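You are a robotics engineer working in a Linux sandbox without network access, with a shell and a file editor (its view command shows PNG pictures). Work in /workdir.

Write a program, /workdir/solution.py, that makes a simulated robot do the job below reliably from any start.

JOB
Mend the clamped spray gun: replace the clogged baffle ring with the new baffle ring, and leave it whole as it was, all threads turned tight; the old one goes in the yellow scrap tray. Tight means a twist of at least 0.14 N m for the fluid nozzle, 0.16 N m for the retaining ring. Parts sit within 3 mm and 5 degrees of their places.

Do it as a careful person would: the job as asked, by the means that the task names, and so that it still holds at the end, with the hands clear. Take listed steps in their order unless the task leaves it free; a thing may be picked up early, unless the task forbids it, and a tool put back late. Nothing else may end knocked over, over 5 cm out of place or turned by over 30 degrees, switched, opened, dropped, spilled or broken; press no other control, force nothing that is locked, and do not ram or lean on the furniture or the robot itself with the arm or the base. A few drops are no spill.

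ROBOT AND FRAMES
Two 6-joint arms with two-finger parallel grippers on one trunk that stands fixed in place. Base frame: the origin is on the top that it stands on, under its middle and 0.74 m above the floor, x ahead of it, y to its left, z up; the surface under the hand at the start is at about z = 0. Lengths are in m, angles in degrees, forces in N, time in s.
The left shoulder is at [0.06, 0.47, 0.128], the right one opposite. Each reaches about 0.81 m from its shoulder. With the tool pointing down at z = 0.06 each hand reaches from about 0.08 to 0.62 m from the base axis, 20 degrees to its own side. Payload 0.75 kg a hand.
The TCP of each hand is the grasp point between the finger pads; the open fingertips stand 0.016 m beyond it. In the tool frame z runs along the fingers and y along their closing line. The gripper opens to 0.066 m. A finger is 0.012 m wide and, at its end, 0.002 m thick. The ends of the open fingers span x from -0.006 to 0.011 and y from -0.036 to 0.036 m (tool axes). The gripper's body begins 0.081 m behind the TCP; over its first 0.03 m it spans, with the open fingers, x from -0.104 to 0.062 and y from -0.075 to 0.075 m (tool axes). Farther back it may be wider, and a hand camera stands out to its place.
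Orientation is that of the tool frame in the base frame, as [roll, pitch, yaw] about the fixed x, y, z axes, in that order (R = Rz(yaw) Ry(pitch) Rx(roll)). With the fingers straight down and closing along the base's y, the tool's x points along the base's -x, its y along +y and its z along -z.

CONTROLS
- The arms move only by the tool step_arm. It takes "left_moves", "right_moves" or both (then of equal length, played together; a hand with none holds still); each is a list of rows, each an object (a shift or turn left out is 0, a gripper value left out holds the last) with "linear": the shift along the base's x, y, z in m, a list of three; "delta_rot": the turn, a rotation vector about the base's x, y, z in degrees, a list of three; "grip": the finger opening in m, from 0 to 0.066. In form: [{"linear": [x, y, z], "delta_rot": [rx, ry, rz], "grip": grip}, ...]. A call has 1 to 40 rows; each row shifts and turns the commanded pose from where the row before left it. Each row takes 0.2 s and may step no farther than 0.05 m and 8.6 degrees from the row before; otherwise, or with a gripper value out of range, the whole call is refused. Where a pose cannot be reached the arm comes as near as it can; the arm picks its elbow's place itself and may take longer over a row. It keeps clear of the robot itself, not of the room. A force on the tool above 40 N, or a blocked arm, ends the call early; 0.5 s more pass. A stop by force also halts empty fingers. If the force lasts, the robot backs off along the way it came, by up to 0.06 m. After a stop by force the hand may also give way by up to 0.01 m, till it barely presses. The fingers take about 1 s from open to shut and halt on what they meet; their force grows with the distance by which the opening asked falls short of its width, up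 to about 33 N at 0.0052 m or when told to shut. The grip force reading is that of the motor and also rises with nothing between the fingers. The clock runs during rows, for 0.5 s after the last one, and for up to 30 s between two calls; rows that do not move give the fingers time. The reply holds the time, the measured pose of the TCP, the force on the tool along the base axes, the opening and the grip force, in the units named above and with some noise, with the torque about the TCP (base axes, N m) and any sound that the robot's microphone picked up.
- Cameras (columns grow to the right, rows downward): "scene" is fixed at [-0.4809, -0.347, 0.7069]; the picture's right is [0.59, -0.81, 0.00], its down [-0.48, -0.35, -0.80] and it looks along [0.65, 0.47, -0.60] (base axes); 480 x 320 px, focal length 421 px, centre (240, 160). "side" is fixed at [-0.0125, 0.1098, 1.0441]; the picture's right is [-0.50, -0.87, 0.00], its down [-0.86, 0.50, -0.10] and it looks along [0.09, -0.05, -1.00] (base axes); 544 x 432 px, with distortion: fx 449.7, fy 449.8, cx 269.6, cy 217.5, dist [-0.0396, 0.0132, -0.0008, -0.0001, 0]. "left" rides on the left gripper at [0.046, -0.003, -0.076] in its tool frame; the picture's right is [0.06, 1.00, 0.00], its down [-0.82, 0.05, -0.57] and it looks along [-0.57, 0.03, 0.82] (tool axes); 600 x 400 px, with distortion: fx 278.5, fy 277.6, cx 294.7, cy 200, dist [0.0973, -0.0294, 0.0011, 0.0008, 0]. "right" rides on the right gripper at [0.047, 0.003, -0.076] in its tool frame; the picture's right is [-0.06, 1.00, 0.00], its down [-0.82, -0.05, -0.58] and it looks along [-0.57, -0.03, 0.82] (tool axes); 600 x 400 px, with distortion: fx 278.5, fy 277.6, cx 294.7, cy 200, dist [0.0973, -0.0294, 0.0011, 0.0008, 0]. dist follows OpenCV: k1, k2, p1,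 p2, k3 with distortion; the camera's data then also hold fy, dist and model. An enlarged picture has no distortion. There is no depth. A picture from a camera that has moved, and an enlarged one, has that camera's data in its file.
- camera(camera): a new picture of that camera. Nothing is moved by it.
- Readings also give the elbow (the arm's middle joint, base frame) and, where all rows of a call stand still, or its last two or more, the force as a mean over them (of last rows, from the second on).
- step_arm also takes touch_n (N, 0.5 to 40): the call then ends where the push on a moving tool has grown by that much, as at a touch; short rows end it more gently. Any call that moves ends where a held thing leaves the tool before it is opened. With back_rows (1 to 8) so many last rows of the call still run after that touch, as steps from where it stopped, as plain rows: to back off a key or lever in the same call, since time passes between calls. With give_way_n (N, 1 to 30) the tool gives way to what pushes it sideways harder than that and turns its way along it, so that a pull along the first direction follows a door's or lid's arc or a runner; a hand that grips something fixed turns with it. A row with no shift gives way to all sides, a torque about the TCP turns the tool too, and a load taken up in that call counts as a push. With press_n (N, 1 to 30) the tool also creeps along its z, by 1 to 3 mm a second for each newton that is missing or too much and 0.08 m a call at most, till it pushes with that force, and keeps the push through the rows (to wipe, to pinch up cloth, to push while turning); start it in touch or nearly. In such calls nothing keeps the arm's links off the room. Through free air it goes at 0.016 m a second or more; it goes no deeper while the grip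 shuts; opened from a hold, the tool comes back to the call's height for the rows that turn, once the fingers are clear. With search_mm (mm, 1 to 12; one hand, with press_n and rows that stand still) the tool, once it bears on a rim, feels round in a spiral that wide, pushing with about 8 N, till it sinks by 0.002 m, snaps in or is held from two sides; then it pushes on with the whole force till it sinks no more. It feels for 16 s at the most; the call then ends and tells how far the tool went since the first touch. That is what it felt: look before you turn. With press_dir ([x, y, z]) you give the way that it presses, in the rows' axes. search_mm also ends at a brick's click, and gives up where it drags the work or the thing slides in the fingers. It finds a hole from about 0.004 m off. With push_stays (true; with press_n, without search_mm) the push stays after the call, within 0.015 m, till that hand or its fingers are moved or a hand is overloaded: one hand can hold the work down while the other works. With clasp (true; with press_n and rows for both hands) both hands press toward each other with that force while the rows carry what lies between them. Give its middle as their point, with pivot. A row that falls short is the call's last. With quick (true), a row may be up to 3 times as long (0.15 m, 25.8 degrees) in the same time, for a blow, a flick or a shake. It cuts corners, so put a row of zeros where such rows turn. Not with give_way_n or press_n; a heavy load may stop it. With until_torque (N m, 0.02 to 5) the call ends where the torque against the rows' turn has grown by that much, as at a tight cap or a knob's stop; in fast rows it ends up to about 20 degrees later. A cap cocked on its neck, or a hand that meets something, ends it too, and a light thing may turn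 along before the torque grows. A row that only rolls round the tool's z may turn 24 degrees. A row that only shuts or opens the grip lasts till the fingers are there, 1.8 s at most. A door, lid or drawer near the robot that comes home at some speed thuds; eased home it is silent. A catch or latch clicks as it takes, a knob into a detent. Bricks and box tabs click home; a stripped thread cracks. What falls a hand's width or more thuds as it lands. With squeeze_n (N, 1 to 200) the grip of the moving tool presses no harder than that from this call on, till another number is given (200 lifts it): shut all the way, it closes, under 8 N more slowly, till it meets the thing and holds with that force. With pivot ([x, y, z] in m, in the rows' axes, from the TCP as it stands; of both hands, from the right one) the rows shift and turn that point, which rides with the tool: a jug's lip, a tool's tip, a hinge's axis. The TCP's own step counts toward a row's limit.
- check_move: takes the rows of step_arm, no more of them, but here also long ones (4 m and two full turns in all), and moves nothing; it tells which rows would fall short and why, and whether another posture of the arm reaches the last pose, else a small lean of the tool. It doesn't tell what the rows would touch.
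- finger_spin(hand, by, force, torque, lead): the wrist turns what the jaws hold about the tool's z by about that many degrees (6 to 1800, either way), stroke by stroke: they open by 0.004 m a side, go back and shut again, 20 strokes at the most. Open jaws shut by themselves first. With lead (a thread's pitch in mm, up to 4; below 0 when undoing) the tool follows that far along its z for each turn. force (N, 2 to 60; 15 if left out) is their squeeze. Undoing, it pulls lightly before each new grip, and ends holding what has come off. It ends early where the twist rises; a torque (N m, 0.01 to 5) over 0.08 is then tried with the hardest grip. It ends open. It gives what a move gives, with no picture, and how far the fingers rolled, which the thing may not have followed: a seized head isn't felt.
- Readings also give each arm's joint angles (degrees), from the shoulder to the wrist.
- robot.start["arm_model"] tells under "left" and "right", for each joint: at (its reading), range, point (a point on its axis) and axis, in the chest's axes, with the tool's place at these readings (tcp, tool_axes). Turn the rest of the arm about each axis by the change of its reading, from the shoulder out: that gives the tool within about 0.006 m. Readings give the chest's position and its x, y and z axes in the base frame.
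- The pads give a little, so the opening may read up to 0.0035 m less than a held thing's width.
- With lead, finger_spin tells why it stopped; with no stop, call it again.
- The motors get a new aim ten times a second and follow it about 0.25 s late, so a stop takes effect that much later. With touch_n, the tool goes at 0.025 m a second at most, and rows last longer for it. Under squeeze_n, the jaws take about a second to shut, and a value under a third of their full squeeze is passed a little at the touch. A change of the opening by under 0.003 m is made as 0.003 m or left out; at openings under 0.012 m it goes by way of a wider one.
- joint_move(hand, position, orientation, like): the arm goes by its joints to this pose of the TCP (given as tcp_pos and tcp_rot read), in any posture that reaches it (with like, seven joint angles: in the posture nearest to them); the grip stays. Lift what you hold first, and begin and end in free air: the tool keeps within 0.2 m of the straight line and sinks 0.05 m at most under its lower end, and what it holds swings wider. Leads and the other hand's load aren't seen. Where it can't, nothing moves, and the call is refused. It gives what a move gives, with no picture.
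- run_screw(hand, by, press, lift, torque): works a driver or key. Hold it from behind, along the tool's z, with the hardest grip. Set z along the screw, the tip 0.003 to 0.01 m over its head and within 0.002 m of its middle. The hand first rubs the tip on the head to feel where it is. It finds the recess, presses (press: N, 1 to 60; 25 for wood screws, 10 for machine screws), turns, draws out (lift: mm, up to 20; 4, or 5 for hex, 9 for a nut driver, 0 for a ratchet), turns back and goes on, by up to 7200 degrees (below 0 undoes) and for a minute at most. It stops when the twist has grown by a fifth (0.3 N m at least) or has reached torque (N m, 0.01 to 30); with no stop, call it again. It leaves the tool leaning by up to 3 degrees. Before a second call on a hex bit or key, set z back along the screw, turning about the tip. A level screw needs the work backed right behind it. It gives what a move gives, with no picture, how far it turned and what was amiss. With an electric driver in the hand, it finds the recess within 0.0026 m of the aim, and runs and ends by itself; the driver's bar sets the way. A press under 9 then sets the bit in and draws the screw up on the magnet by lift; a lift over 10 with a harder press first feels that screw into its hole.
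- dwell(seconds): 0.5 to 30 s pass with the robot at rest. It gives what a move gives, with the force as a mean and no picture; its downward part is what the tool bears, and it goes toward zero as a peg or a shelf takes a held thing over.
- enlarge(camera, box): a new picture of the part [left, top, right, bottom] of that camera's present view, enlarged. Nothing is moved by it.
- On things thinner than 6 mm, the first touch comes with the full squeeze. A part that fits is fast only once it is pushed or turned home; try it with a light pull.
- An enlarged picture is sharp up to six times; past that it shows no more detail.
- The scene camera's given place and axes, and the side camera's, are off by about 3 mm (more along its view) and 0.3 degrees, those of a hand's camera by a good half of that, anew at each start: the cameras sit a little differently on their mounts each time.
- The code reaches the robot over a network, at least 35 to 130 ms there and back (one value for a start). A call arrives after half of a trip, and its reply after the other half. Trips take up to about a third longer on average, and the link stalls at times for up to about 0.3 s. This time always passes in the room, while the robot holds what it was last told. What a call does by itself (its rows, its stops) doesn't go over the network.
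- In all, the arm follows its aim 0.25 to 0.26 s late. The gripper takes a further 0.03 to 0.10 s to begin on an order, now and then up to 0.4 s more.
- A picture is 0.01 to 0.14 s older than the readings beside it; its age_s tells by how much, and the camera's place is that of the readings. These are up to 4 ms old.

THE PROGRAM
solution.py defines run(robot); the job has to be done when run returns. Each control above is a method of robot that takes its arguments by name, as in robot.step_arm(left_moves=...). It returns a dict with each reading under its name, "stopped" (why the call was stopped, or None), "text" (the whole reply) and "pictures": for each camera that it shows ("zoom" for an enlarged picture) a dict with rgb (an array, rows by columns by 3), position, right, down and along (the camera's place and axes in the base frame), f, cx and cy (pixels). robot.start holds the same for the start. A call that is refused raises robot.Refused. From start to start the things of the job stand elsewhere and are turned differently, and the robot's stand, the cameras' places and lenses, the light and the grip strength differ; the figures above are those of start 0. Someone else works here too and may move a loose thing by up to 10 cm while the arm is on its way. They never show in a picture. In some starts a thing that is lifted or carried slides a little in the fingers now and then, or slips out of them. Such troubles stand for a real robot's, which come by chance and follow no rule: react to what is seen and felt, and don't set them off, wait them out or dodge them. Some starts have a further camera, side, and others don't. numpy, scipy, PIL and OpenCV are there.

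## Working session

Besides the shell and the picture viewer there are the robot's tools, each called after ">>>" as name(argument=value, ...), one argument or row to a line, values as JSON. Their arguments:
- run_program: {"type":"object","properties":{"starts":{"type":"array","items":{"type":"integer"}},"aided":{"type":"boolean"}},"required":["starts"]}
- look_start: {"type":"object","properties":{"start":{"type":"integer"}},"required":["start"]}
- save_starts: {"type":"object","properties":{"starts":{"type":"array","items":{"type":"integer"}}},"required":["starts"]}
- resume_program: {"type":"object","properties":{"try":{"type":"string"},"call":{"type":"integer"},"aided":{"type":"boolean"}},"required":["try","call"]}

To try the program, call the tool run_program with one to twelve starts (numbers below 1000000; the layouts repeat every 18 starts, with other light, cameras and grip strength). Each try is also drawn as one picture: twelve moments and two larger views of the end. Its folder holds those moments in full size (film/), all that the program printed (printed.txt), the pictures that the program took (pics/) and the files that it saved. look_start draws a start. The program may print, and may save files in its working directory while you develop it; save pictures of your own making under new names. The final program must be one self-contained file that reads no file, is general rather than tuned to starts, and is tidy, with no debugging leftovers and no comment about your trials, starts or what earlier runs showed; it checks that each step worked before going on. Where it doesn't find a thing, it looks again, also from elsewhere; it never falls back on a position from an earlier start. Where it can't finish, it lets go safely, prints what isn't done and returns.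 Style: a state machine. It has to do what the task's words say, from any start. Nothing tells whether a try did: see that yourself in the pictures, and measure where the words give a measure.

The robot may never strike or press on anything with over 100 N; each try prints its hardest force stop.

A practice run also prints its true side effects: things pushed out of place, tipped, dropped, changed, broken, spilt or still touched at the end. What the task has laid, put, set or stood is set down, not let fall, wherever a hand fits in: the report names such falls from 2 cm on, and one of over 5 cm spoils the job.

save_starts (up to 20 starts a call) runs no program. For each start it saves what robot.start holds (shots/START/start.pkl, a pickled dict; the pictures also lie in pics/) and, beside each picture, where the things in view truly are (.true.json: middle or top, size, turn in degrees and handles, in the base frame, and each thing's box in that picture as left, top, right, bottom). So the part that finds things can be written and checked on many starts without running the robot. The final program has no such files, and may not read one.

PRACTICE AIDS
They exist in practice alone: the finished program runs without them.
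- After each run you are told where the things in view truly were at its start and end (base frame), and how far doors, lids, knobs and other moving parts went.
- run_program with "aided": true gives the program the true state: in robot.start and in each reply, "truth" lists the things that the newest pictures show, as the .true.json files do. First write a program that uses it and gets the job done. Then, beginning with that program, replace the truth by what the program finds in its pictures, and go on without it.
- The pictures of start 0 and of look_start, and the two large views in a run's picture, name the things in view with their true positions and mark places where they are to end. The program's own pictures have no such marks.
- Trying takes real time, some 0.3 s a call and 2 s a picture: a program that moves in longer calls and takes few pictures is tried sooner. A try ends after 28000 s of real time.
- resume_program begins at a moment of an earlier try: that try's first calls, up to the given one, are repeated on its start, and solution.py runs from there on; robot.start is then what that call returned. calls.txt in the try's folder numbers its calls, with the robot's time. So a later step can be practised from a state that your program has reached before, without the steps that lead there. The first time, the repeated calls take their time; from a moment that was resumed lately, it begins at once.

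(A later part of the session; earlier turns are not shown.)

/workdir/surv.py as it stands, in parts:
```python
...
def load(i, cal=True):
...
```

```bash
cd /workdir; cat src/c_view.py src/d_calib.py
```

```text
# ---------------------------------------------------------------- pictures

def camera_axes(picture):
    return nearest_rotation(np.array([picture['right'], picture['down'], picture['along']]).T)


class View:
    """A picture with its camera. Pixel (0, 0) is the middle of the first pixel."""

    def __init__(self, picture, arm=None, q=None):
        self.rgb, self.arm, self.q = np.asarray(picture['rgb']), arm, q
        self.focal = np.array([picture['f'], picture.get('fy', picture['f'])], float)
        self.centre = np.array([picture['cx'], picture['cy']], float) - 0.5
        self.dist = np.array(picture.get('dist', np.zeros(5)), float)
        self.size = np.array(self.rgb.shape[1::-1])
        self.position, self.axes = np.array(picture['position'], float), camera_axes(picture)
        self.slope_images = None
        self.place()

    def place(self):
        if self.arm is not None:
            self.position, self.axes = self.arm.camera_pose(self.q)

    def pixels(self, points):
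        local = (points - self.position) @ self.axes
        depth = np.maximum(local[..., 2], 1e-4)
        x, y = np.clip(local[..., 0] / depth, -2, 2), np.clip(local[..., 1] / depth, -1.2, 1.2)
        k1, k2, p1, p2, k3 = self.dist
        r2 = x * x + y * y
        gain = 1 + np.minimum(r2, 2) * (k1 + np.minimum(r2, 2) * k2) + k3 * r2 ** 3
        bent = np.stack([x * gain + 2 * p1 * x * y + p2 * (r2 + 2 * x * x),
                         y * gain + p1 * (r2 + 2 * y * y) + 2 * p2 * x * y], -1)
        return np.where(local[..., 2:] > 1e-4, self.centre + self.focal * bent, -1e4)

    def slopes(self, pixels):
        """Directions in the camera's own axes, as x / z and y / z."""
        bent = ((np.asarray(pixels, float) - self.centre) / self.focal).reshape(-1, 1, 2)
        return cv2.undistortPointsIter(bent, np.eye(3), self.dist, None, None, (3, 30, 1e-9)).reshape(-1, 2)

    def rays(self, pixels):
        slopes = self.slopes(pixels)
        return unit(np.c_[slopes, np.ones(len(slopes))] @ self.axes.T)

    def on_level(self, pixels, z):
        rays = self.rays(pixels)
        return self.position + rays * (z - self.position[2]) / rays[:, 2:]

    def inside(self, pixels, margin=0):
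        return np.all((pixels >= margin) & (pixels <= self.size - 1 - margin), axis=-1)

    def tones(self):
        """The colours on a scale on which grain is about as strong in the dark as in the light."""
        return np.sqrt(self.rgb.astype(np.float32) + 5)

    def gradients(self):
        """The slopes of the tones to the right and downward, as multiples of what grain gives."""
        if self.slope_images is None:
            smooth = cv2.GaussianBlur(self.tones(), (0, 0), 1.0)
            gx, gy = cv2.Sobel(smooth, -1, 1, 0), cv2.Sobel(smooth, -1, 0, 1)
            grain = max(np.percentile(np.sqrt(np.sum(gx ** 2 + gy ** 2, axis=-1)), 30), 0.15)
            self.slope_images = gx / np.float32(grain), gy / np.float32(grain)
        return self.slope_images


# ---------------------------------------------------------------- calibration

def fixed_pixels(views):
    """The pixels that show the fingers: dark in all of one hand camera's pictures."""
    grey = np.array([cv2.GaussianBlur(cv2.cvtColor(v.rgb, cv2.COLOR_RGB2GRAY), (0, 0), 1.5) for v in views], float)
    dark = np.percentile(grey / np.percentile(grey, 80, axis=(1, 2))[:, None, None], 70, axis=0) < 0.5
    return cv2.dilate(dark.astype(np.uint8), np.ones((15, 15), np.uint8)) > 0


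def features(view, hidden):
    grey = cv2.cvtColor(view.rgb, cv2.COLOR_RGB2GRAY)
    sift = cv2.SIFT_create(2000, contrastThreshold=0.008, enable_precise_upscale=True)
    points, marks = sift.detectAndCompute(grey, (~hidden).astype(np.uint8))
    if marks is None:
        return np.zeros((0, 2)), np.zeros((0, 128), np.float32)
    return view.slopes([p.pt for p in points]), np.sqrt(marks / np.maximum(marks.sum(1, keepdims=True), 1))


def matched_tracks(views, found):
    """Points seen in several pictures, as arrays of picture number, point number and direction."""
    first = np.cumsum([0] + [len(slopes) for slopes, _ in found])
    links = []
    for i, (slopes_i, marks_i) in enumerate(found):
        for j, (slopes_j, marks_j) in enumerate(found[:i]):
            if min(len(slopes_i), len(slopes_j)) < 20 or views[i].axes[:, 2] @ views[j].axes[:, 2] < 0.45:
                continue
            likeness = marks_i @ marks_j.T
            best = likeness.argmax(1)
            gaps = np.sqrt(np.maximum(2 - 2 * np.partition(likeness, -2, axis=1)[:, -2:], 0))
            a = np.flatnonzero((likeness.argmax(0)[best] == np.arange(len(best))) & (gaps[:, 1] < 0.8 * gaps[:, 0]))
            ray_a = unit(np.c_[slopes_i[a], np.ones(len(a))] @ views[i].axes.T)
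            ray_b = unit(np.c_[slopes_j[best[a]], np.ones(len(a))] @ views[j].axes.T)
            normal = unit(np.cross(views[i].position - views[j].position, ray_a))
            a = a[np.abs(np.sum(normal * ray_b, 1)) < 0.25]
            if len(a) < 14:
                continue
            _, good = cv2.findEssentialMat(slopes_i[a], slopes_j[best[a]], np.eye(3), cv2.USAC_MAGSAC, 0.999,
                                           0.9 / views[i].focal[0])
            if good is not None and good.sum() >= 12:
                a = a[good.ravel() > 0]
                links.append(np.c_[first[i] + a, first[j] + best[a]])
    if not links:
        raise Trouble('the hand cameras see too little to calibrate the arms')
    links = np.vstack(links)
    graph = sparse.coo_matrix((np.ones(len(links)), links.T), (first[-1], first[-1]))
    point = sparse.csgraph.connected_components(graph, directed=False)[1]
    picture = np.repeat(np.arange(len(found)), np.diff(first))
    sightings = np.bincount(point)
    pictures = np.bincount(np.unique(point * len(found) + picture) // len(found))
    keep = ((sightings >= 2) & (sightings == pictures))[point]
    return picture[keep], np.unique(point[keep], return_inverse=True)[1], np.vstack([s for s, _ in found])[keep]


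def triangulate(origins, rays, point):
    """For each point number the place nearest to its rays, and how well the rays fix it."""
    across = np.eye(3) - rays[:, :, None] * rays[:, None, :]
    normal, target = np.zeros((point.max() + 1, 3, 3)), np.zeros((point.max() + 1, 3, 1))
    np.add.at(normal, point, across)
    np.add.at(target, point, across @ origins[:, :, None])
    spread = np.linalg.eigvalsh(normal)
    return np.linalg.solve(normal + 1e-9 * np.eye(3), target)[..., 0], spread[:, 0] / spread[:, 2]


def block_matrix(blocks, columns, count):
    """A sparse matrix whose k-th pair of rows holds blocks[k] at block column columns[k]."""
    return sparse.bsr_matrix((blocks, columns, np.arange(len(blocks) + 1)),
                             (2 * len(blocks), count * blocks.shape[2])).tocsr()


def error_jacobian(arm, q):
    """How the camera's place and turn change with each of the arm's errors."""
    _, r, points, axes = arm.chain(arm.true_angles(q))
    joints = np.vstack([np.cross(axes, arm.camera_pose(q)[0] - points).T, axes.T])
    return np.hstack([joints, np.kron(np.eye(2), r), joints[:, 1:3] * arm.load(q)])


def calibrate(arms, views):
    """Find both arms' errors by bundle adjustment over their hand cameras' pictures, with the top at z = 0.

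    Gives the points that were reconstructed and how many of them each picture saw.
    """
    hidden = {arm: fixed_pixels([v for v in views if v.arm is arm]) for arm in arms}
    all_pictures, all_points, all_slopes = matched_tracks(views, [features(v, hidden[v.arm]) for v in views])
    count, focal = len(views), views[0].focal[0]
    places, axes = np.array([v.position for v in views]), np.array([v.axes for v in views])
    trust = np.r_[[1 / (0.2 * MM)] * 3, [1 / np.radians(0.05)] * 3]
    prior = np.tile(1 / np.r_[np.radians([1.5, 1.5, 1.5, 3, 3, 1.5]), [2 * MM] * 3, np.radians([0.2] * 3), np.radians([0.04] * 2)], len(arms))
    for gate, soft, flat in ((40, 8, 0), (15, 3, 0), (5, 1.2, 0), (3, 0.7, 6 * MM), (2, 0.5, 3 * MM), (1.5, 0.4, 1.5 * MM)):
        rays = unit(np.einsum('nij,nj->ni', axes[all_pictures], np.c_[all_slopes, np.ones(len(all_slopes))]))
        cloud, spread = triangulate(places[all_pictures], rays, all_points)
        local = np.einsum('nji,nj->ni', axes[all_pictures], cloud[all_points] - places[all_pictures])
        wrong = np.linalg.norm(local[:, :2] / local[:, 2:] - all_slopes, axis=1) * focal > gate
        dropped = spread < 2e-3
        dropped[all_points[wrong | (local[:, 2] < 0.04) | (local[:, 2] > 1.5)]] = True
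        keep = ~dropped[all_points]
        if keep.sum() < 100:
            raise Trouble('the hand cameras see too little to calibrate the arms')
        picture, slopes = all_pictures[keep], all_slopes[keep]
        kept, point = np.unique(all_points[keep], return_inverse=True)
        cloud = cloud[kept]
        for _ in range(4):
            offset = cloud[point] - places[picture]
            local = np.einsum('nji,nj->ni', axes[picture], offset)
            miss = (local[:, :2] / local[:, 2:] - slopes) * focal
            weight = 2.5 / np.sqrt(1 + np.sum(miss ** 2, 1) / soft ** 2) * min(1, 1 / soft)
            lens = np.concatenate([np.eye(2) * np.ones((len(miss), 1, 1)), -(local[:, :2] / local[:, 2:])[..., None]], 2)
            by_point = (focal * weight / local[:, 2])[:, None, None] * lens @ axes[picture].transpose(0, 2, 1)
            cameras = block_matrix(np.concatenate([-by_point, by_point @ cross_matrix(offset)], 2), picture, count)
            points = block_matrix(by_point, point, len(cloud))
            miss = (miss * weight[:, None]).ravel()
            stiffness = np.tile(np.eye(3), (len(cloud), 1, 1))
            np.add.at(stiffness, point, by_point.transpose(0, 2, 1) @ by_point)
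            pull = (points.T @ miss).reshape(-1, 3)
            if flat:
                level = np.exp(-(cloud[:, 2] / flat) ** 2) / flat ** 2
                stiffness[:, 2, 2] += level
                pull[:, 2] += level * cloud[:, 2]
            give = sparse.bsr_matrix((np.linalg.inv(stiffness), np.arange(len(cloud)), np.arange(len(cloud) + 1)))
            coupling = cameras.T @ points
            tie = np.zeros((6 * count, 6 * count + len(prior)))
            strain = np.zeros(6 * count)
            for k, view in enumerate(views):
                rows, column = slice(6 * k, 6 * k + 6), 6 * count + 14 * arms.index(view.arm)
                view.place()
                strain[rows] = trust * np.r_[places[k] - view.position, turn_of(axes[k] @ view.axes.T)]
                tie[rows, rows] = np.diag(trust)
                tie[rows, column:column + 14] = -trust[:, None] * error_jacobian(view.arm, view.q)
            normal, gradient = tie.T @ tie + np.diag(np.r_[np.zeros(6 * count), prior ** 2]), tie.T @ strain
            normal[:6 * count, :6 * count] += (cameras.T @ cameras - coupling @ give @ coupling.T).toarray()
            gradient += np.r_[cameras.T @ miss - coupling @ (give @ pull.ravel()),
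                              prior ** 2 * np.concatenate([arm.errors for arm in arms])]
            step = -np.linalg.solve(normal, gradient)
            moves = step[:6 * count].reshape(-1, 6)
            places, axes = places + moves[:, :3], turn(moves[:, 3:]) @ axes
            cloud = cloud - (give @ (pull.ravel() + coupling.T @ step[:6 * count])).reshape(-1, 3)
            for arm, change in zip(arms, step[6 * count:].reshape(-1, 14)):
                arm.errors = arm.errors + change
    for view in views:
        view.place()
    return cloud, np.bincount(picture, minlength=count)
```

```bash
cd /workdir; cat src/e_fit.py src/f_parts.py
```

```text
# ---------------------------------------------------------------- round parts in pictures

def circle(radius, height, count, middle=(0.0, 0.0)):
    """Points on a level circle, each followed by its tangent."""
    a = np.linspace(0, 2 * np.pi, count, endpoint=False)
    return np.c_[middle[0] + radius * np.cos(a), middle[1] + radius * np.sin(a), np.full(count, height),
                 -np.sin(a), np.cos(a), np.zeros(count)]


def segment(a, b, count=8):
    """Points on a straight edge, each followed by its tangent."""
    return np.c_[np.linspace(a, b, count + 2)[1:-1], np.tile(unit(np.subtract(b, a, dtype=float)), (count, 1))]


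class Shape:
    """A round thing, in mm from the middle of its foot.

    `rims` (radius, height) are its sharp circles, the first two of them on its upper side; `body` (inner and outer
    radius, lower and upper height) is what may hide them; `face` (radius, height) is a circle on which it shows its
    `paint`; `marks` are the edges that tell its turn, and they repeat after `period` degrees.
    """

    def __init__(self, name, rims, body, face, paint, marks=(), period=360):
        self.name, self.paint, self.period = name, paint, period
        self.rims, self.body = np.array(rims) * MM, np.array(body) * MM
        self.face = circle(face[0] * MM, face[1] * MM, 24)[:, :3]
        self.outline = np.vstack([circle(r, z, int(24 + 4 * r / MM)) for r, z in self.rims])
        self.marks = np.vstack([np.zeros((0, 6)), *marks]) * np.r_[[MM] * 3, [1] * 3]
        self.radius, self.height = self.body[:, 1].max(), self.body[:, 3].max()

    def visible(self, points, eye):
        """Which of these points the thing itself does not hide from an eye, all in the thing's own axes."""
        steps = points[:, None] + unit(eye - points)[:, None] * np.arange(1, 45)[:, None] * MM
        r, z = np.hypot(steps[..., 0], steps[..., 1])[..., None], steps[..., 2:]
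        inner, outer, low, high = self.body.T
        return ~np.any((r > inner + 0.2 * MM) & (r < outer - 0.2 * MM) & (z > low) & (z < high - 0.2 * MM), axis=(1, 2))


class Sighting:
    """Where a shape stands: its foot, its axes, and the share of its edges that the pictures bear out."""

    def __init__(self, shape, foot, axes=np.eye(3), support=0.0):
        self.shape, self.foot, self.axes, self.support = shape, np.array(foot, float), axes, support

    @property
    def yaw(self):
        level = swing(self.axes[:, 2], UP) @ self.axes[:, 0]
        return float(np.degrees(np.arctan2(level[1], level[0])))

    @property
    def tilt(self):
        return angle_between(self.axes[:, 2], UP)

    def world(self, points):
        return self.foot + points @ self.axes.T

    def edges(self, view, local):
        """The edge points that this view shows, with their pixels and the normals there."""
        local = local[self.shape.visible(local[:, :3], (view.position - self.foot) @ self.axes)]
        pixels = view.pixels(self.world(local[:, :3]))
        along = view.pixels(self.world(local[:, :3] + 0.1 * MM * local[:, 3:])) - pixels
        shown = view.inside(pixels, 3) & np.any(along != 0, axis=1)
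        return local[shown, :3], pixels[shown], unit(along[shown])[:, ::-1] * [1, -1]

    def colour(self, views):
        """The median colour of its face, or None where no view shows it."""
        found = []
        for view in views:
            face = self.shape.face[self.shape.visible(self.shape.face, (view.position - self.foot) @ self.axes)]
            pixels = view.pixels(self.world(face))
            found += [view.rgb[int(round(v)), int(round(u))] for u, v in pixels[view.inside(pixels)]]
        return np.median(found, axis=0) if found else None

    def painted(self, views):
        colour = self.colour(views)
        return colour is not None and bool(self.shape.paint(colour))


def sample(image, pixels):
    maps = pixels.reshape(-1, pixels.shape[-2], 2).astype(np.float32)
    return cv2.remap(image, maps, None, cv2.INTER_LINEAR).reshape(pixels.shape[:-1] + image.shape[2:])


def edge_strength(view, pixels, normals):
    """How clearly an edge with that normal runs through each pixel, from 0 to 1."""
    gx, gy = (sample(g, pixels) for g in view.gradients())
    across = np.linalg.norm(gx * normals[..., :1] + gy * normals[..., 1:], axis=-1)
    along = np.linalg.norm(gy * normals[..., :1] - gx * normals[..., 1:], axis=-1)
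    clear = np.maximum(across - 2 * along, 0)
    return clear / (clear + 4)


def rim_map(shape, views, foot, reach, cell):
    """For a grid of places round this foot: how well the shape's upper rims would fit there."""
    margin = int(shape.radius / cell) + 2
    steps = np.arange(-int(reach / cell) - margin, int(reach / cell) + margin + 1) * cell
    grid = np.stack(np.meshgrid(steps, steps, [0.0]), -1)[:, :, 0] + foot
    total, weight = 0.0, 1e-9
    for radius, height in shape.rims[:2]:
        y, x = np.mgrid[-margin:margin + 1, -margin:margin + 1]
        band = np.exp(-(np.hypot(x, y) - radius / cell) ** 2)
        kernel = band / band.sum() * np.exp(2j * np.arctan2(y, x))
        for view in views:
            pixels = view.pixels(grid + height * UP)
            blur = max(0.6, 0.5 * cell * view.focal[0] / np.linalg.norm(view.position - foot))
            level = sample(cv2.GaussianBlur(view.tones(), (0, 0), blur), pixels)
            slope = (cv2.Sobel(level, -1, 1, 0) + 1j * cv2.Sobel(level, -1, 0, 1)) / 8
            field = np.sum(slope ** 2, axis=-1)
            field *= view.inside(pixels, 3) / (np.abs(field) + 0.02)
            share = np.sqrt(radius)
            total = total + share * (cv2.filter2D(field.real, -1, kernel.real) + cv2.filter2D(field.imag, -1, kernel.imag))
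            weight = weight + share * (0.25 + 0.75 * cv2.filter2D(view.inside(pixels, 3).astype(float), -1, np.abs(kernel)))
    inner = (slice(margin, -margin),) * 2
    return grid[inner], (total / weight)[inner]


def candidates(shape, views, foot, reach, cell, count):
    """The likeliest places of an upright shape on the level of this foot."""
    grid, score = rim_map(shape, views, foot, reach, cell)
    peaks = score == cv2.dilate(score, np.ones((5, 5)))
    return [Sighting(shape, place) for place in grid[peaks][np.argsort(-score[peaks])[:count]]]


def refine(guess, views, windows, spread, lean):
    """Draw a shape onto the edges in the pictures, which are sought within windows (mm) that narrow.

    `spread` (m, along the guess's axis) and `lean` (degrees) say how far the guess may be out; it is free sideways.
    """
    shape, fit = guess.shape, Sighting(guess.shape, guess.foot, guess.axes)
    firm = 1 / np.r_[0.05, 0.05, spread, np.radians([lean, lean, 20])]
    for window in windows:
        rows, gaps, weights = [], [], []
        for view in views:
            points, pixels, normals = fit.edges(view, shape.outline)
            if len(points) == 0:
                continue
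            scale = view.focal[0] / np.linalg.norm(view.position - fit.foot)
            half = max(window * MM * scale, 1.5)
            offsets = np.linspace(-half, half, 25)
            strength = edge_strength(view, pixels[:, None] + normals[:, None] * offsets[:, None], normals[:, None])
            summit = np.pad((strength[:, 1:-1] >= strength[:, :-2]) & (strength[:, 1:-1] >= strength[:, 2:]), ((0, 0), (1, 1)))
            liking = strength * summit * np.exp(-0.7 * (offsets / half) ** 2)
            best = liking.argmax(1)
            arms = (fit.world(points) - fit.foot)[:, None]
            nudges = np.concatenate([guess.axes.T + 0 * arms, np.cross(guess.axes.T, arms)], 1)
            shifts = view.pixels(fit.foot + arms + 1e-5 * nudges) - pixels[:, None]
            rows.append(np.sum(shifts * normals[:, None], -1) / 1e-5 / half)
            gaps.append(offsets[best] / half)
            weights.append((strength * summit)[np.arange(len(best)), best])
        if not rows:
            return fit
        rows, gaps, weights = np.vstack(rows), np.concatenate(gaps), np.concatenate(weights)
        strayed = np.r_[(fit.foot - guess.foot) @ guess.axes, turn_of(fit.axes @ guess.axes.T) @ guess.axes]
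        step = np.zeros(6)
        for width in (1.0, 0.5, 0.3, 0.3):
            trust = weights / (1 + ((gaps - rows @ step) / width) ** 2) ** 2
            step = np.linalg.solve(rows.T * trust @ rows + np.diag(firm ** 2), rows.T * trust @ gaps - firm ** 2 * strayed)
        fit.foot, fit.axes = fit.foot + guess.axes @ step[:3], turn(guess.axes @ step[3:]) @ fit.axes
        fit.support = float(np.mean((weights > 0.3) & (np.abs(gaps - rows @ step) < 0.6)))
    return fit


def find_turn(fit, views):
    """Turn a sighting about its own axis till its marks lie on edges."""
    def score(degrees):
        turned = Sighting(fit.shape, fit.foot, fit.axes @ turn(UP * np.radians(degrees)))
        found = [(view, *turned.edges(view, fit.shape.marks)[1:]) for view in views]
        return sum(edge_strength(view, pixels, normals).sum() for view, pixels, normals in found if len(pixels))

    angles = np.arange(0, fit.shape.period, 1.0)
    scores = np.array([score(a) for a in angles])
    best = np.argmax(sum(np.roll(scores, k) * w for k, w in ((-2, 1), (-1, 2), (0, 3), (1, 2), (2, 1))))
    near = np.arange(-2, 3)
    lift = scores[(best + near) % len(angles)] - np.median(scores)
    lift = np.maximum(lift, 1e-6) ** 2
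    fit.axes = fit.axes @ turn(UP * np.radians(angles[best] + lift @ near / lift.sum()))
    return fit


# ---------------------------------------------------------------- the things of the job

def tints(colour):
    """Brightness, and green and blue as shares of red."""
    colour = np.asarray(colour, float) + 2
    return colour.max(-1), colour[..., 1] / colour[..., 0], colour[..., 2] / colour[..., 0]


def is_black(colour):
    bright, green, blue = tints(colour)
    return (bright < 125) & (green > 0.7) & (blue > 0.6)


def is_pale(colour):
    bright, green, blue = tints(colour)
    return (bright > 120) & (green > 0.82) & (blue > 0.68)


def is_yellow(colour):
    bright, green, blue = tints(colour)
    return (bright > 80) & (green > 0.66) & (blue < 0.56 * green)


def is_red(colour):
    return tints(colour)[1] < 0.68


def is_any(colour):
    return tints(colour)[0] > 0


HOLES = [circle(1.35, 10, 12, 12.7 * heading(45 * k)) for k in range(8)]
HORNS = [segment(np.multiply(a, [side, 1, 1]), np.multiply(b, [side, 1, 1])) for side in (-1, 1) for a, b in (
    ((6.2, -3.7, 21), (6.2, 3.7, 21)), ((6.2, -3.7, 21), (10, -3.7, 30.5)), ((6.2, 3.7, 21), (10, 3.7, 30.5)),
    ((11, -3.7, 31), (11, 3.7, 31)))]

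RETAINER = Shape('retaining ring', [(14.6, 24), (21.4, 24)], [(14.6, 21.4, 0, 24)], (18, 24), is_black)
CAP = Shape('air cap', [(12.5, 21), (2.3, 21), (14.1, 17.3), (16.2, 3.8)],
            [(0, 12.5, 0, 21), (0, 14.1, 0, 17.3), (0, 16.2, 0, 3.8)], (4.5, 21), is_yellow, HORNS, 180)
NOZZLE = Shape('fluid nozzle', [(10.15, 25.2), (7.0, 25.2), (1.4, 35.2)],
               [(0, 4.3, 0, 15), (0, 10.15, 15, 25.2), (0, 5.5, 25, 28), (0, 3.8, 28, 31), (0, 1.4, 31, 35.2)], (8.6, 25.2), is_pale)
NEW_BAFFLE = Shape('new baffle ring', [(16, 10), (7.05, 9.3), (16, 0.3)], [(7.05, 16, 0, 10)], (9.5, 10), is_pale, HOLES, 45)
OLD_BAFFLE = Shape('clogged baffle ring', [(16, 10), (7.05, 9.3)], [(7.05, 16, 0, 10)], (14.5, 10), is_red, HOLES, 45)
SOCKET = Shape('socket', [(7.65, 16.3), (4.6, 15.5), (7.65, 0.1)], [(4.6, 7.65, 0, 16.3)], (6.5, 16.3), is_black)
HEAD = Shape('gun head', [(16.3, 10), (4.7, 13.6), (5.3, 15)], [(0, 16.3, 0, 10), (5.4, 6.4, 10, 14.5)], (11, 10), is_pale)
```

```bash
cd /workdir; cat dev_survey.py surv.py t9.py devkit.py
```

```text
import sys; sys.path.insert(0, '/workdir')
from xp import *
TOURS = {'left': [(0.22, 0.22, 0.32, 0), (0.16, 0.12, 0.30, -25), (0.16, 0.04, 0.24, 0), (0.16, 0.04, 0.24, -45), (0.18, 0.12, 0.26, -85), (0.25, 0.16, 0.30, -130), (0.26, 0.22, 0.30, -175), (0.13, 0.21, 0.25, -175),
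        (0.20, 0.20, 0.24, -120), (0.14, 0.21, 0.22, -50), (0.06, 0.20, 0.22, 0), (0.11, 0.20, 0.24, 80), (0.12, 0.12, 0.23, 45), (0.17, 0.06, 0.25, 80), (0.17, 0.02, 0.24, 40), (0.19, 0.25, 0.28, 20)],
 'right': [(0.22, -0.22, 0.32, 0), (0.06, -0.2, 0.24, 0), (0.12, -0.2, 0.22, 45), (0.18, -0.12, 0.26, 85), (0.16, -0.03, 0.24, 45), (0.16, -0.02, 0.24, 0), (0.16, -0.05, 0.25, -45), (0.15, -0.10, 0.27, -70), (0.10, -0.19, 0.26, -70)]}
def run(robot):
    L, R = Arm(robot, 'left'), Arm(robot, 'right'); L.fix_aim(); R.fix_aim()
    views = []
    R.move((np.array([0.26, -0.31, 0.32]), pointing_down(0)), may_lean=True)
    for arm in (L, R):
        for x, y, z, yaw in TOURS[arm.name]:
            arm.move((np.array([x, y, z]), pointing_down(yaw)), may_lean=True)
            views.append(arm.look()); note(arm.reply['time_s'], arm.pose()[0], extra(arm.reply))
    R.move((np.array([0.26, -0.31, 0.32]), pointing_down(0)), may_lean=True)
    out = [dict(arm=v.arm.name, q=v.q, rgb=cv2.imencode('.png', v.rgb)[1]) for v in views]
    pickle.dump((robot.start, out), open('survey.pkl', 'wb'))
from xp import *
import glob
def load(i, cal=True):
    f=sorted(glob.glob(f'/workdir/runs/01[56]_start{i}/survey.pkl'))[-1]
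    start,out=pickle.load(open(f,'rb')); rb=Fake(start); arms={n:Arm(rb,n) for n in ('left','right')}
    views=[View(dict(arms[o['arm']].lens,rgb=cv2.imdecode(o['rgb'],1)),arms[o['arm']],o['q']) for o in out]
    c=f'/workdir/cache/cal{i}.pkl'
    if not os.path.exists(c):
        t=time.time(); cloud,seen=calibrate(list(arms.values()),views); print(i,'cal %.1fs'%(time.time()-t),len(cloud),seen)
        pickle.dump((cloud,[a.errors for a in arms.values()]),open(c,'wb'))
    cloud,E=pickle.load(open(c,'rb'))
    for a,e in zip(arms.values(),E): a.errors=e
    for v in views: v.place()
    return arms['left'],arms['right'],views,cloud,{t['name']:t for t in start['truth']}
if __name__=='__main__':
    os.makedirs('/workdir/cache',exist_ok=True)
    for i in map(int,sys.argv[1:]): load(i)
from surv import *
import warnings; warnings.simplefilter('ignore')
ims=[]
for i in range(18):
    L,R,views,cloud,T=load(i)
    hid={a:fixed_pixels([v for v in views if v.arm is a]) for a in (L,R)}
    xs=np.arange(0.34,-0.10,-0.00125); ys=np.arange(0.40,0.02,-0.00125)
    G=np.stack(np.meshgrid(xs,ys,[0.012],indexing='ij'),-1)[:,:,0]
    st=[]
    for v in views:
        if v.arm is not L: continue
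        u=v.pixels(G); im=sample(v.rgb,u).astype(np.float32); ok=v.inside(u,2)&(sample(hid[v.arm].astype(np.float32),u)<0.1)
        im[~ok]=np.nan; st.append(im)
    m=np.nan_to_num(np.nanmedian(st,0)).astype(np.uint8).copy()
    for p in cloud[cloud[:,2]>0.03]:
        cv2.circle(m,(int((0.40-p[1])/0.00125),int((0.34-p[0])/0.00125)),1,(255,0,0) if p[2]<0.12 else (0,0,255),-1)
    cv2.circle(m,(int((0.40-0.47)/0.00125),int((0.34-0.06)/0.00125)),int(0.22/0.00125),(0,255,0),1)
    cv2.putText(m,str(i),(5,20),0,0.7,(255,255,255),2); ims.append(m)
cv2.imwrite('view/a.png',np.vstack([np.hstack(ims[k:k+6]) for k in range(0,18,6)])[...,::-1])
import pickle, sys, os, time, numpy as np
def load_src(names=None):
    import glob
    ns = {'__name__': 'srcmod'}
    import types
    m = types.ModuleType('srcmod'); sys.modules['srcmod'] = m
    for f in sorted(glob.glob('/workdir/src/*.py')):
        if names and os.path.basename(f)[0] not in names: continue
        exec(compile(open(f).read(), f, 'exec'), m.__dict__)
    return m
class Rec:
    """records the calls"""
    def __init__(s, robot):
        s.__dict__.update(r=robot, start=robot.start, Refused=robot.Refused, log=[('start', {}, robot.start)])
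    def __getattr__(s, n):
        if n.startswith('__'): raise AttributeError(n)
        f = getattr(s.r, n)
        def g(**kw):
            r = f(**kw); s.log.append((n, kw, r)); return r
        return g
    def __reduce__(s): return (dict, ())
    def save(s): pickle.dump(s.log, open('log.pkl', 'wb'))
class Fake:
    def __init__(s, start): s.start = start
_f = None
def note(*a):
    global _f
    if _f is None: _f = open('notes.txt', 'w')
    print(*a, file=_f, flush=True)
def extra(r):
    return [l for l in r['text'].split('\n') if not any(l.startswith(x) for x in ('left_', 'right_', 'chest', 'time_s', 'left joints', 'right joints'))]
np.set_printoptions(precision=2, suppress=True, linewidth=200)
```

```bash
cd /workdir; cat xp.py t3.py montage.py; ls runs; ls runs/016_start17 runs/014_start16; cat runs/016_start17/printed.txt | head; python3 -c "
from surv import *
L,R,views,cloud,T=load(17)
for k,v in T.items(): print(k,v)
"
```

```text
from devkit import *
S = load_src(); globals().update({k: v for k, v in S.__dict__.items() if k[0] != '_'})
LEFT = [(0.22, 0.22, 0.32, 0), (0.16, 0.12, 0.30, -25), (0.16, 0.04, 0.24, 0), (0.16, 0.04, 0.24, -45), (0.18, 0.12, 0.26, -85), (0.25, 0.16, 0.30, -130), (0.26, 0.22, 0.30, -175),
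        (0.20, 0.20, 0.24, -120), (0.12, 0.20, 0.22, -50), (0.08, 0.18, 0.20, 0), (0.12, 0.12, 0.23, 45), (0.17, 0.06, 0.25, 80), (0.17, 0.02, 0.24, 40), (0.22, 0.26, 0.32, 20)]
RIGHT = [(0.22, -0.22, 0.32, 0), (0.10, -0.2, 0.22, 0), (0.12, -0.2, 0.22, 45), (0.18, -0.12, 0.26, 85), (0.16, -0.03, 0.24, 45), (0.16, -0.02, 0.24, 0), (0.16, -0.05, 0.25, -45), (0.15, -0.10, 0.27, -80)]
def survey(L, R):
    views = []
    R.move((np.array([0.22, -0.33, 0.32]), pointing_down(0)))
    for arm, tour in ((L, LEFT), (R, RIGHT)):
        for x, y, z, yaw in tour:
            arm.move((np.array([x, y, z]), pointing_down(yaw)))
            views.append(arm.look())
    R.move((np.array([0.22, -0.33, 0.32]), pointing_down(0)))
    calibrate([L, R], views)
    return views
def zoom(arm, X, half=0.035):
    c, A = arm.camera_pose(arm.q); p = arm.robot.start['pictures'][arm.name] if 'pictures' in arm.robot.start and arm.name in arm.robot.start['pictures'] else arm.pic0
    v = View(p, arm, arm.q); u = v.pixels(X); w = half * v.focal[0] / ((X - c) @ A[:, 2])
    return arm.look([int(max(0, u[0] - w)), int(max(0, u[1] - w)), int(min(600, u[0] + w)), int(min(400, u[1] + w))])
def st(arm, tag=''):
    p, r = arm.pose(); rp = arm.reply; n = arm.name
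    note(tag, 't', rp['time_s'], 'call', len(arm.robot.log) - 1, 'p', p * 1000, 'tilt', np.degrees(r[:2, 2]), 'yaw %.1f' % yaw_of(r), 'F', rp[n + '_contact_force'], 'Tz', rp[n + '_wrist_torque'][2], 'open', rp[n + '_opening'], rp[n + '_gripper_force'], rp['stopped'], extra(rp))
def tr(arm, names=('retaining ring', 'air cap', 'fluid nozzle', 'clogged baffle ring', 'new baffle ring')):
    for t in arm.reply.get('truth', []):
        if t['name'] in names: note('      ', t['name'], t['centre'], t['yaw'], t['tilt'], t['foot_top_z'])
def goto(arm, P, yaw=0, **kw):
    arm.move((np.array(P), pointing_down(yaw)), **kw); return arm.settle(np.array(P), pointing_down(yaw))
def hole(z, g):
    u = z.pixels(at(g, 0.16)); s = z.focal[0] / np.linalg.norm(z.position - g) * 0.001
    b = z.rgb.max(2).astype(np.float32); k = np.zeros((61, 61), np.float32); rr = np.hypot(*np.mgrid[-30:31, -30:31]) / s
    k[rr < 1.1] = 1 / (rr < 1.1).sum(); m = (rr > 1.5) & (rr < 2.1); k[m] = -2 / m.sum(); m = (rr > 2.6) & (rr < 3.4); k[m] = 1 / m.sum()
    f = cv2.filter2D(b, -1, k); yy, xx = np.mgrid[:f.shape[0], :f.shape[1]]; f[np.hypot(xx - u[0], yy - u[1]) > 9 * s] = -1e9
    return np.unravel_index(f.argmax(), f.shape)[::-1]
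def resume(robot, path):
    d = pickle.load(open(path, 'rb'))
    last = robot.start
    robot.__dict__['start'] = d['start']
    L, R = Arm(robot, 'left'), Arm(robot, 'right')
    L.errors, R.errors = d['errors']
    L.read(last); R.read(last); L.lose_aim(); R.lose_aim()
    return L, R, d
def tq(L, tag, name='retaining ring'):
    r = L.reply
    t = [x for x in r.get('truth', []) if x['name'] == name]
    note(tag, 't', r['time_s'], 'aim6 %.2f q6 %.2f lag %.2f' % tuple(np.degrees([L.aim[5], L.q[5], L.aim[5] - L.q[5]])), 'Tz', r[L.name + '_wrist_torque'][2], 'Fz', r[L.name + '_contact_force'][2], 'p', L.pose()[0] * 1000, 'open', L.opening, [(x['yaw'], x['centre'], x['tilt']) for x in t], extra(r))
def around(L, g, z, zc, keep, tag, half=0.03, yaws=(-100, -30, 50)):
    for yaw in yaws:
        L.move((at(g, z), pointing_down(yaw))); v = zoom(L, at(g, zc), half); keep.append((tag, v.rgb, v.position, v.axes, v.focal, v.centre, L.pose()))
def shot(L, X, keep, tag, half=0.03):
    v = zoom(L, X, half); keep.append((tag, v.rgb, v.position, v.axes, v.focal, v.centre, L.pose()))
def desc(s): return '%s foot %s tilt %s yaw %.1f sup %.2f'%(s.shape.name,s.foot*1000,np.degrees(s.axes[:2,2]),s.yaw,s.support)
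def sight(arm, shape, foot, keep=None, reach=0.01):
    v = zoom(arm, foot + 0.7 * shape.height * UP, shape.radius + 0.014)
    if keep is not None: keep.append((shape.name, v.rgb, v.position, v.axes, v.focal, v.centre, arm.pose()))
    s = max([refine(c, [v], (1.2, 0.8, 0.5, 0.3, 0.2, 0.2), 0.005, 5) for c in candidates(shape, [v], np.array(foot), reach, 0.0005, 3)], key=lambda s: s.support)
    if len(shape.marks): find_turn(s, [v])
    p, r = arm.pose(); note('   sight', desc(s), 'in tool', (s.foot - p) @ r * 1000)
    return s
STIFF = []
def logged(arm):
    old = arm.track
    def track(free):
        old(free); r = arm.reply
        STIFF.append((arm.name, arm.aim.copy(), arm.q.copy(), r[arm.name + '_contact_force'], r[arm.name + '_wrist_torque'], free, arm.aim_known))
    arm.track = track
from xp import *
import time
def mk(k):
    tag,rgb,pos,ax,f,c,tool=k
    v=View(dict(rgb=rgb,f=f[0],fy=f[1],cx=c[0]+.5,cy=c[1]+.5,position=pos,right=ax[:,0],down=ax[:,1],along=ax[:,2])); v.tag=tag; v.tool=tool; return v
def draw(v,s):
    im=v.rgb.copy()
    for L,col in ((s.shape.outline,(0,255,0)),(s.shape.marks,(255,0,255))):
        if len(L):
            for u in s.edges(v,L)[1]: cv2.circle(im,(int(round(u[0])),int(round(u[1]))),1,col,-1)
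    return im
def desc(s): return '%s foot %s tilt %s yaw %.1f sup %.2f'%(s.shape.name,s.foot*1000,np.degrees(s.axes[:2,2]),s.yaw,s.support)
if __name__=='__main__':
    K=[mk(k) for k in pickle.load(open('runs/012_start16/keep.pkl','rb'))]
    ims=[]
    for tag,shape,foot in [('whole',RETAINER,(.131,-.007,.124)),('whole',CAP,(.131,-.007,.140)),('cap',CAP,(.131,-.007,.140)),('nozzle',NOZZLE,(.131,-.007,.125)),('socket',SOCKET,(.116,.163,.012)),('new',NEW_BAFFLE,(.12,.25,.012)),('ring parked',RETAINER,(.045,.165,.012)),('cap parked',CAP,(.08,.215,.012))]:
        vs=[v for v in K if v.tag==tag]
        for sub in [vs]+[[v] for v in vs]:
            t=time.time()
            cs=candidates(shape,sub,np.array(foot),0.012,0.0005,3)
            fs=[refine(c,sub,(1.2,0.8,0.5,0.3,0.2,0.2),0.005,5) for c in cs]
            s=max(fs,key=lambda s:s.support)
            if len(shape.marks): find_turn(s,sub)
            print(tag,len(sub),desc(s),[round(f.support,2) for f in fs],s.colour(sub),s.painted(sub),'%.2fs'%(time.time()-t))
            if len(sub)>1: ims.append(draw(sub[0],s))
    for tag,shape,dz in [('ring held',RETAINER,0.019),('cap held',CAP,0.022)]:
        v=[v for v in K if v.tag==tag][0]; p,r=v.tool
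        cs=candidates(shape,[v],p-dz*UP,0.008,0.0005,3)
        s=max([refine(c,[v],(1.2,0.8,0.5,0.3,0.2,0.2),0.005,5) for c in cs],key=lambda s:s.support)
        if len(shape.marks): find_turn(s,[v])
        print(tag,desc(s),'in tool',(s.foot-p)@r*1000,np.degrees(s.axes[:,2]@r)[:2]); ims.append(draw(v,s))
    ims=[cv2.resize(i,(600,396)) for i in ims]; ims+=[ims[0]*0]*2
    cv2.imwrite('view/a.png',np.vstack([np.hstack(ims[k:k+3]) for k in range(0,12,3)])[...,::-1])
import sys, cv2, numpy as np
def montage(files, out, cols=3, w=None):
    ims=[cv2.imread(f) for f in files]
    if w: ims=[cv2.resize(i,(w,int(i.shape[0]*w/i.shape[1])),interpolation=cv2.INTER_AREA) for i in ims]
    H=max(i.shape[0] for i in ims); W=max(i.shape[1] for i in ims)
    rows=(len(ims)+cols-1)//cols
    M=np.zeros((rows*H,cols*W,3),np.uint8)
    for k,(i,f) in enumerate(zip(ims,files)):
        i=i.copy(); cv2.putText(i,f.split('/')[-1][:-4],(4,16),0,0.5,(0,0,255),1)
        M[k//cols*H:k//cols*H+i.shape[0],k%cols*W:k%cols*W+i.shape[1]]=i
    cv2.imwrite(out,M)
if __name__=='__main__':
    montage(sys.argv[4:],sys.argv[1],int(sys.argv[2]),int(sys.argv[3]) or None)
002_start0
003_start0
004_start0
005_start0
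005_start9
006_start0
007_start0
008_start0
008_start16
008_start9
009_start16
010_start16
011_start16
012_start16
013_start16
014_start16
015_start0
015_start1
015_start10
015_start11
015_start2
015_start3
015_start4
015_start5
015_start6
015_start7
015_start8
015_start9
016_start12
016_start13
016_start14
016_start15
016_start16
016_start17
runs/014_start16:
calls.txt
film
film.png
keep.pkl
notes.txt
pics
printed.txt
solution.py
stiff.pkl

runs/016_start17:
calls.txt
film
film.png
notes.txt
pics
printed.txt
solution.py
survey.pkl
new baffle ring {'name': 'new baffle ring', 'centre': [0.021, 0.295, 0.017], 'size': [0.032, 0.032, 0.01], 'yaw': -113.0, 'tilt': 0, 'foot_top_z': [0.012, 0.022]}
air cap {'name': 'air cap', 'centre': [0.129, 0.04, 0.155], 'size': [0.032, 0.032, 0.031], 'yaw': -90.0, 'tilt': 0, 'foot_top_z': [0.14, 0.171]}
retaining ring {'name': 'retaining ring', 'centre': [0.129, 0.04, 0.136], 'size': [0.043, 0.043, 0.024], 'yaw': -90.0, 'tilt': 0, 'foot_top_z': [0.124, 0.148]}
scrap {'name': 'scrap', 'top': [0.043, -0.196, 0.004], 'size': [0.114, 0.144], 'yaw': -99.0}
spray gun leaflet {'name': 'spray gun leaflet', 'centre': [0.318, 0.016, 0.133], 'size': [0.42, 0.193, 0.265], 'yaw': -90.0, 'tilt': 0, 'foot_top_z': [0.0, 0.265]}
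gun parts board {'name': 'gun parts board', 'centre': [0.094, 0.245, 0.014], 'size': [0.15, 0.17, 0.028], 'yaw': -94.0, 'tilt': 0, 'foot_top_z': [0.0, 0.028]}
```

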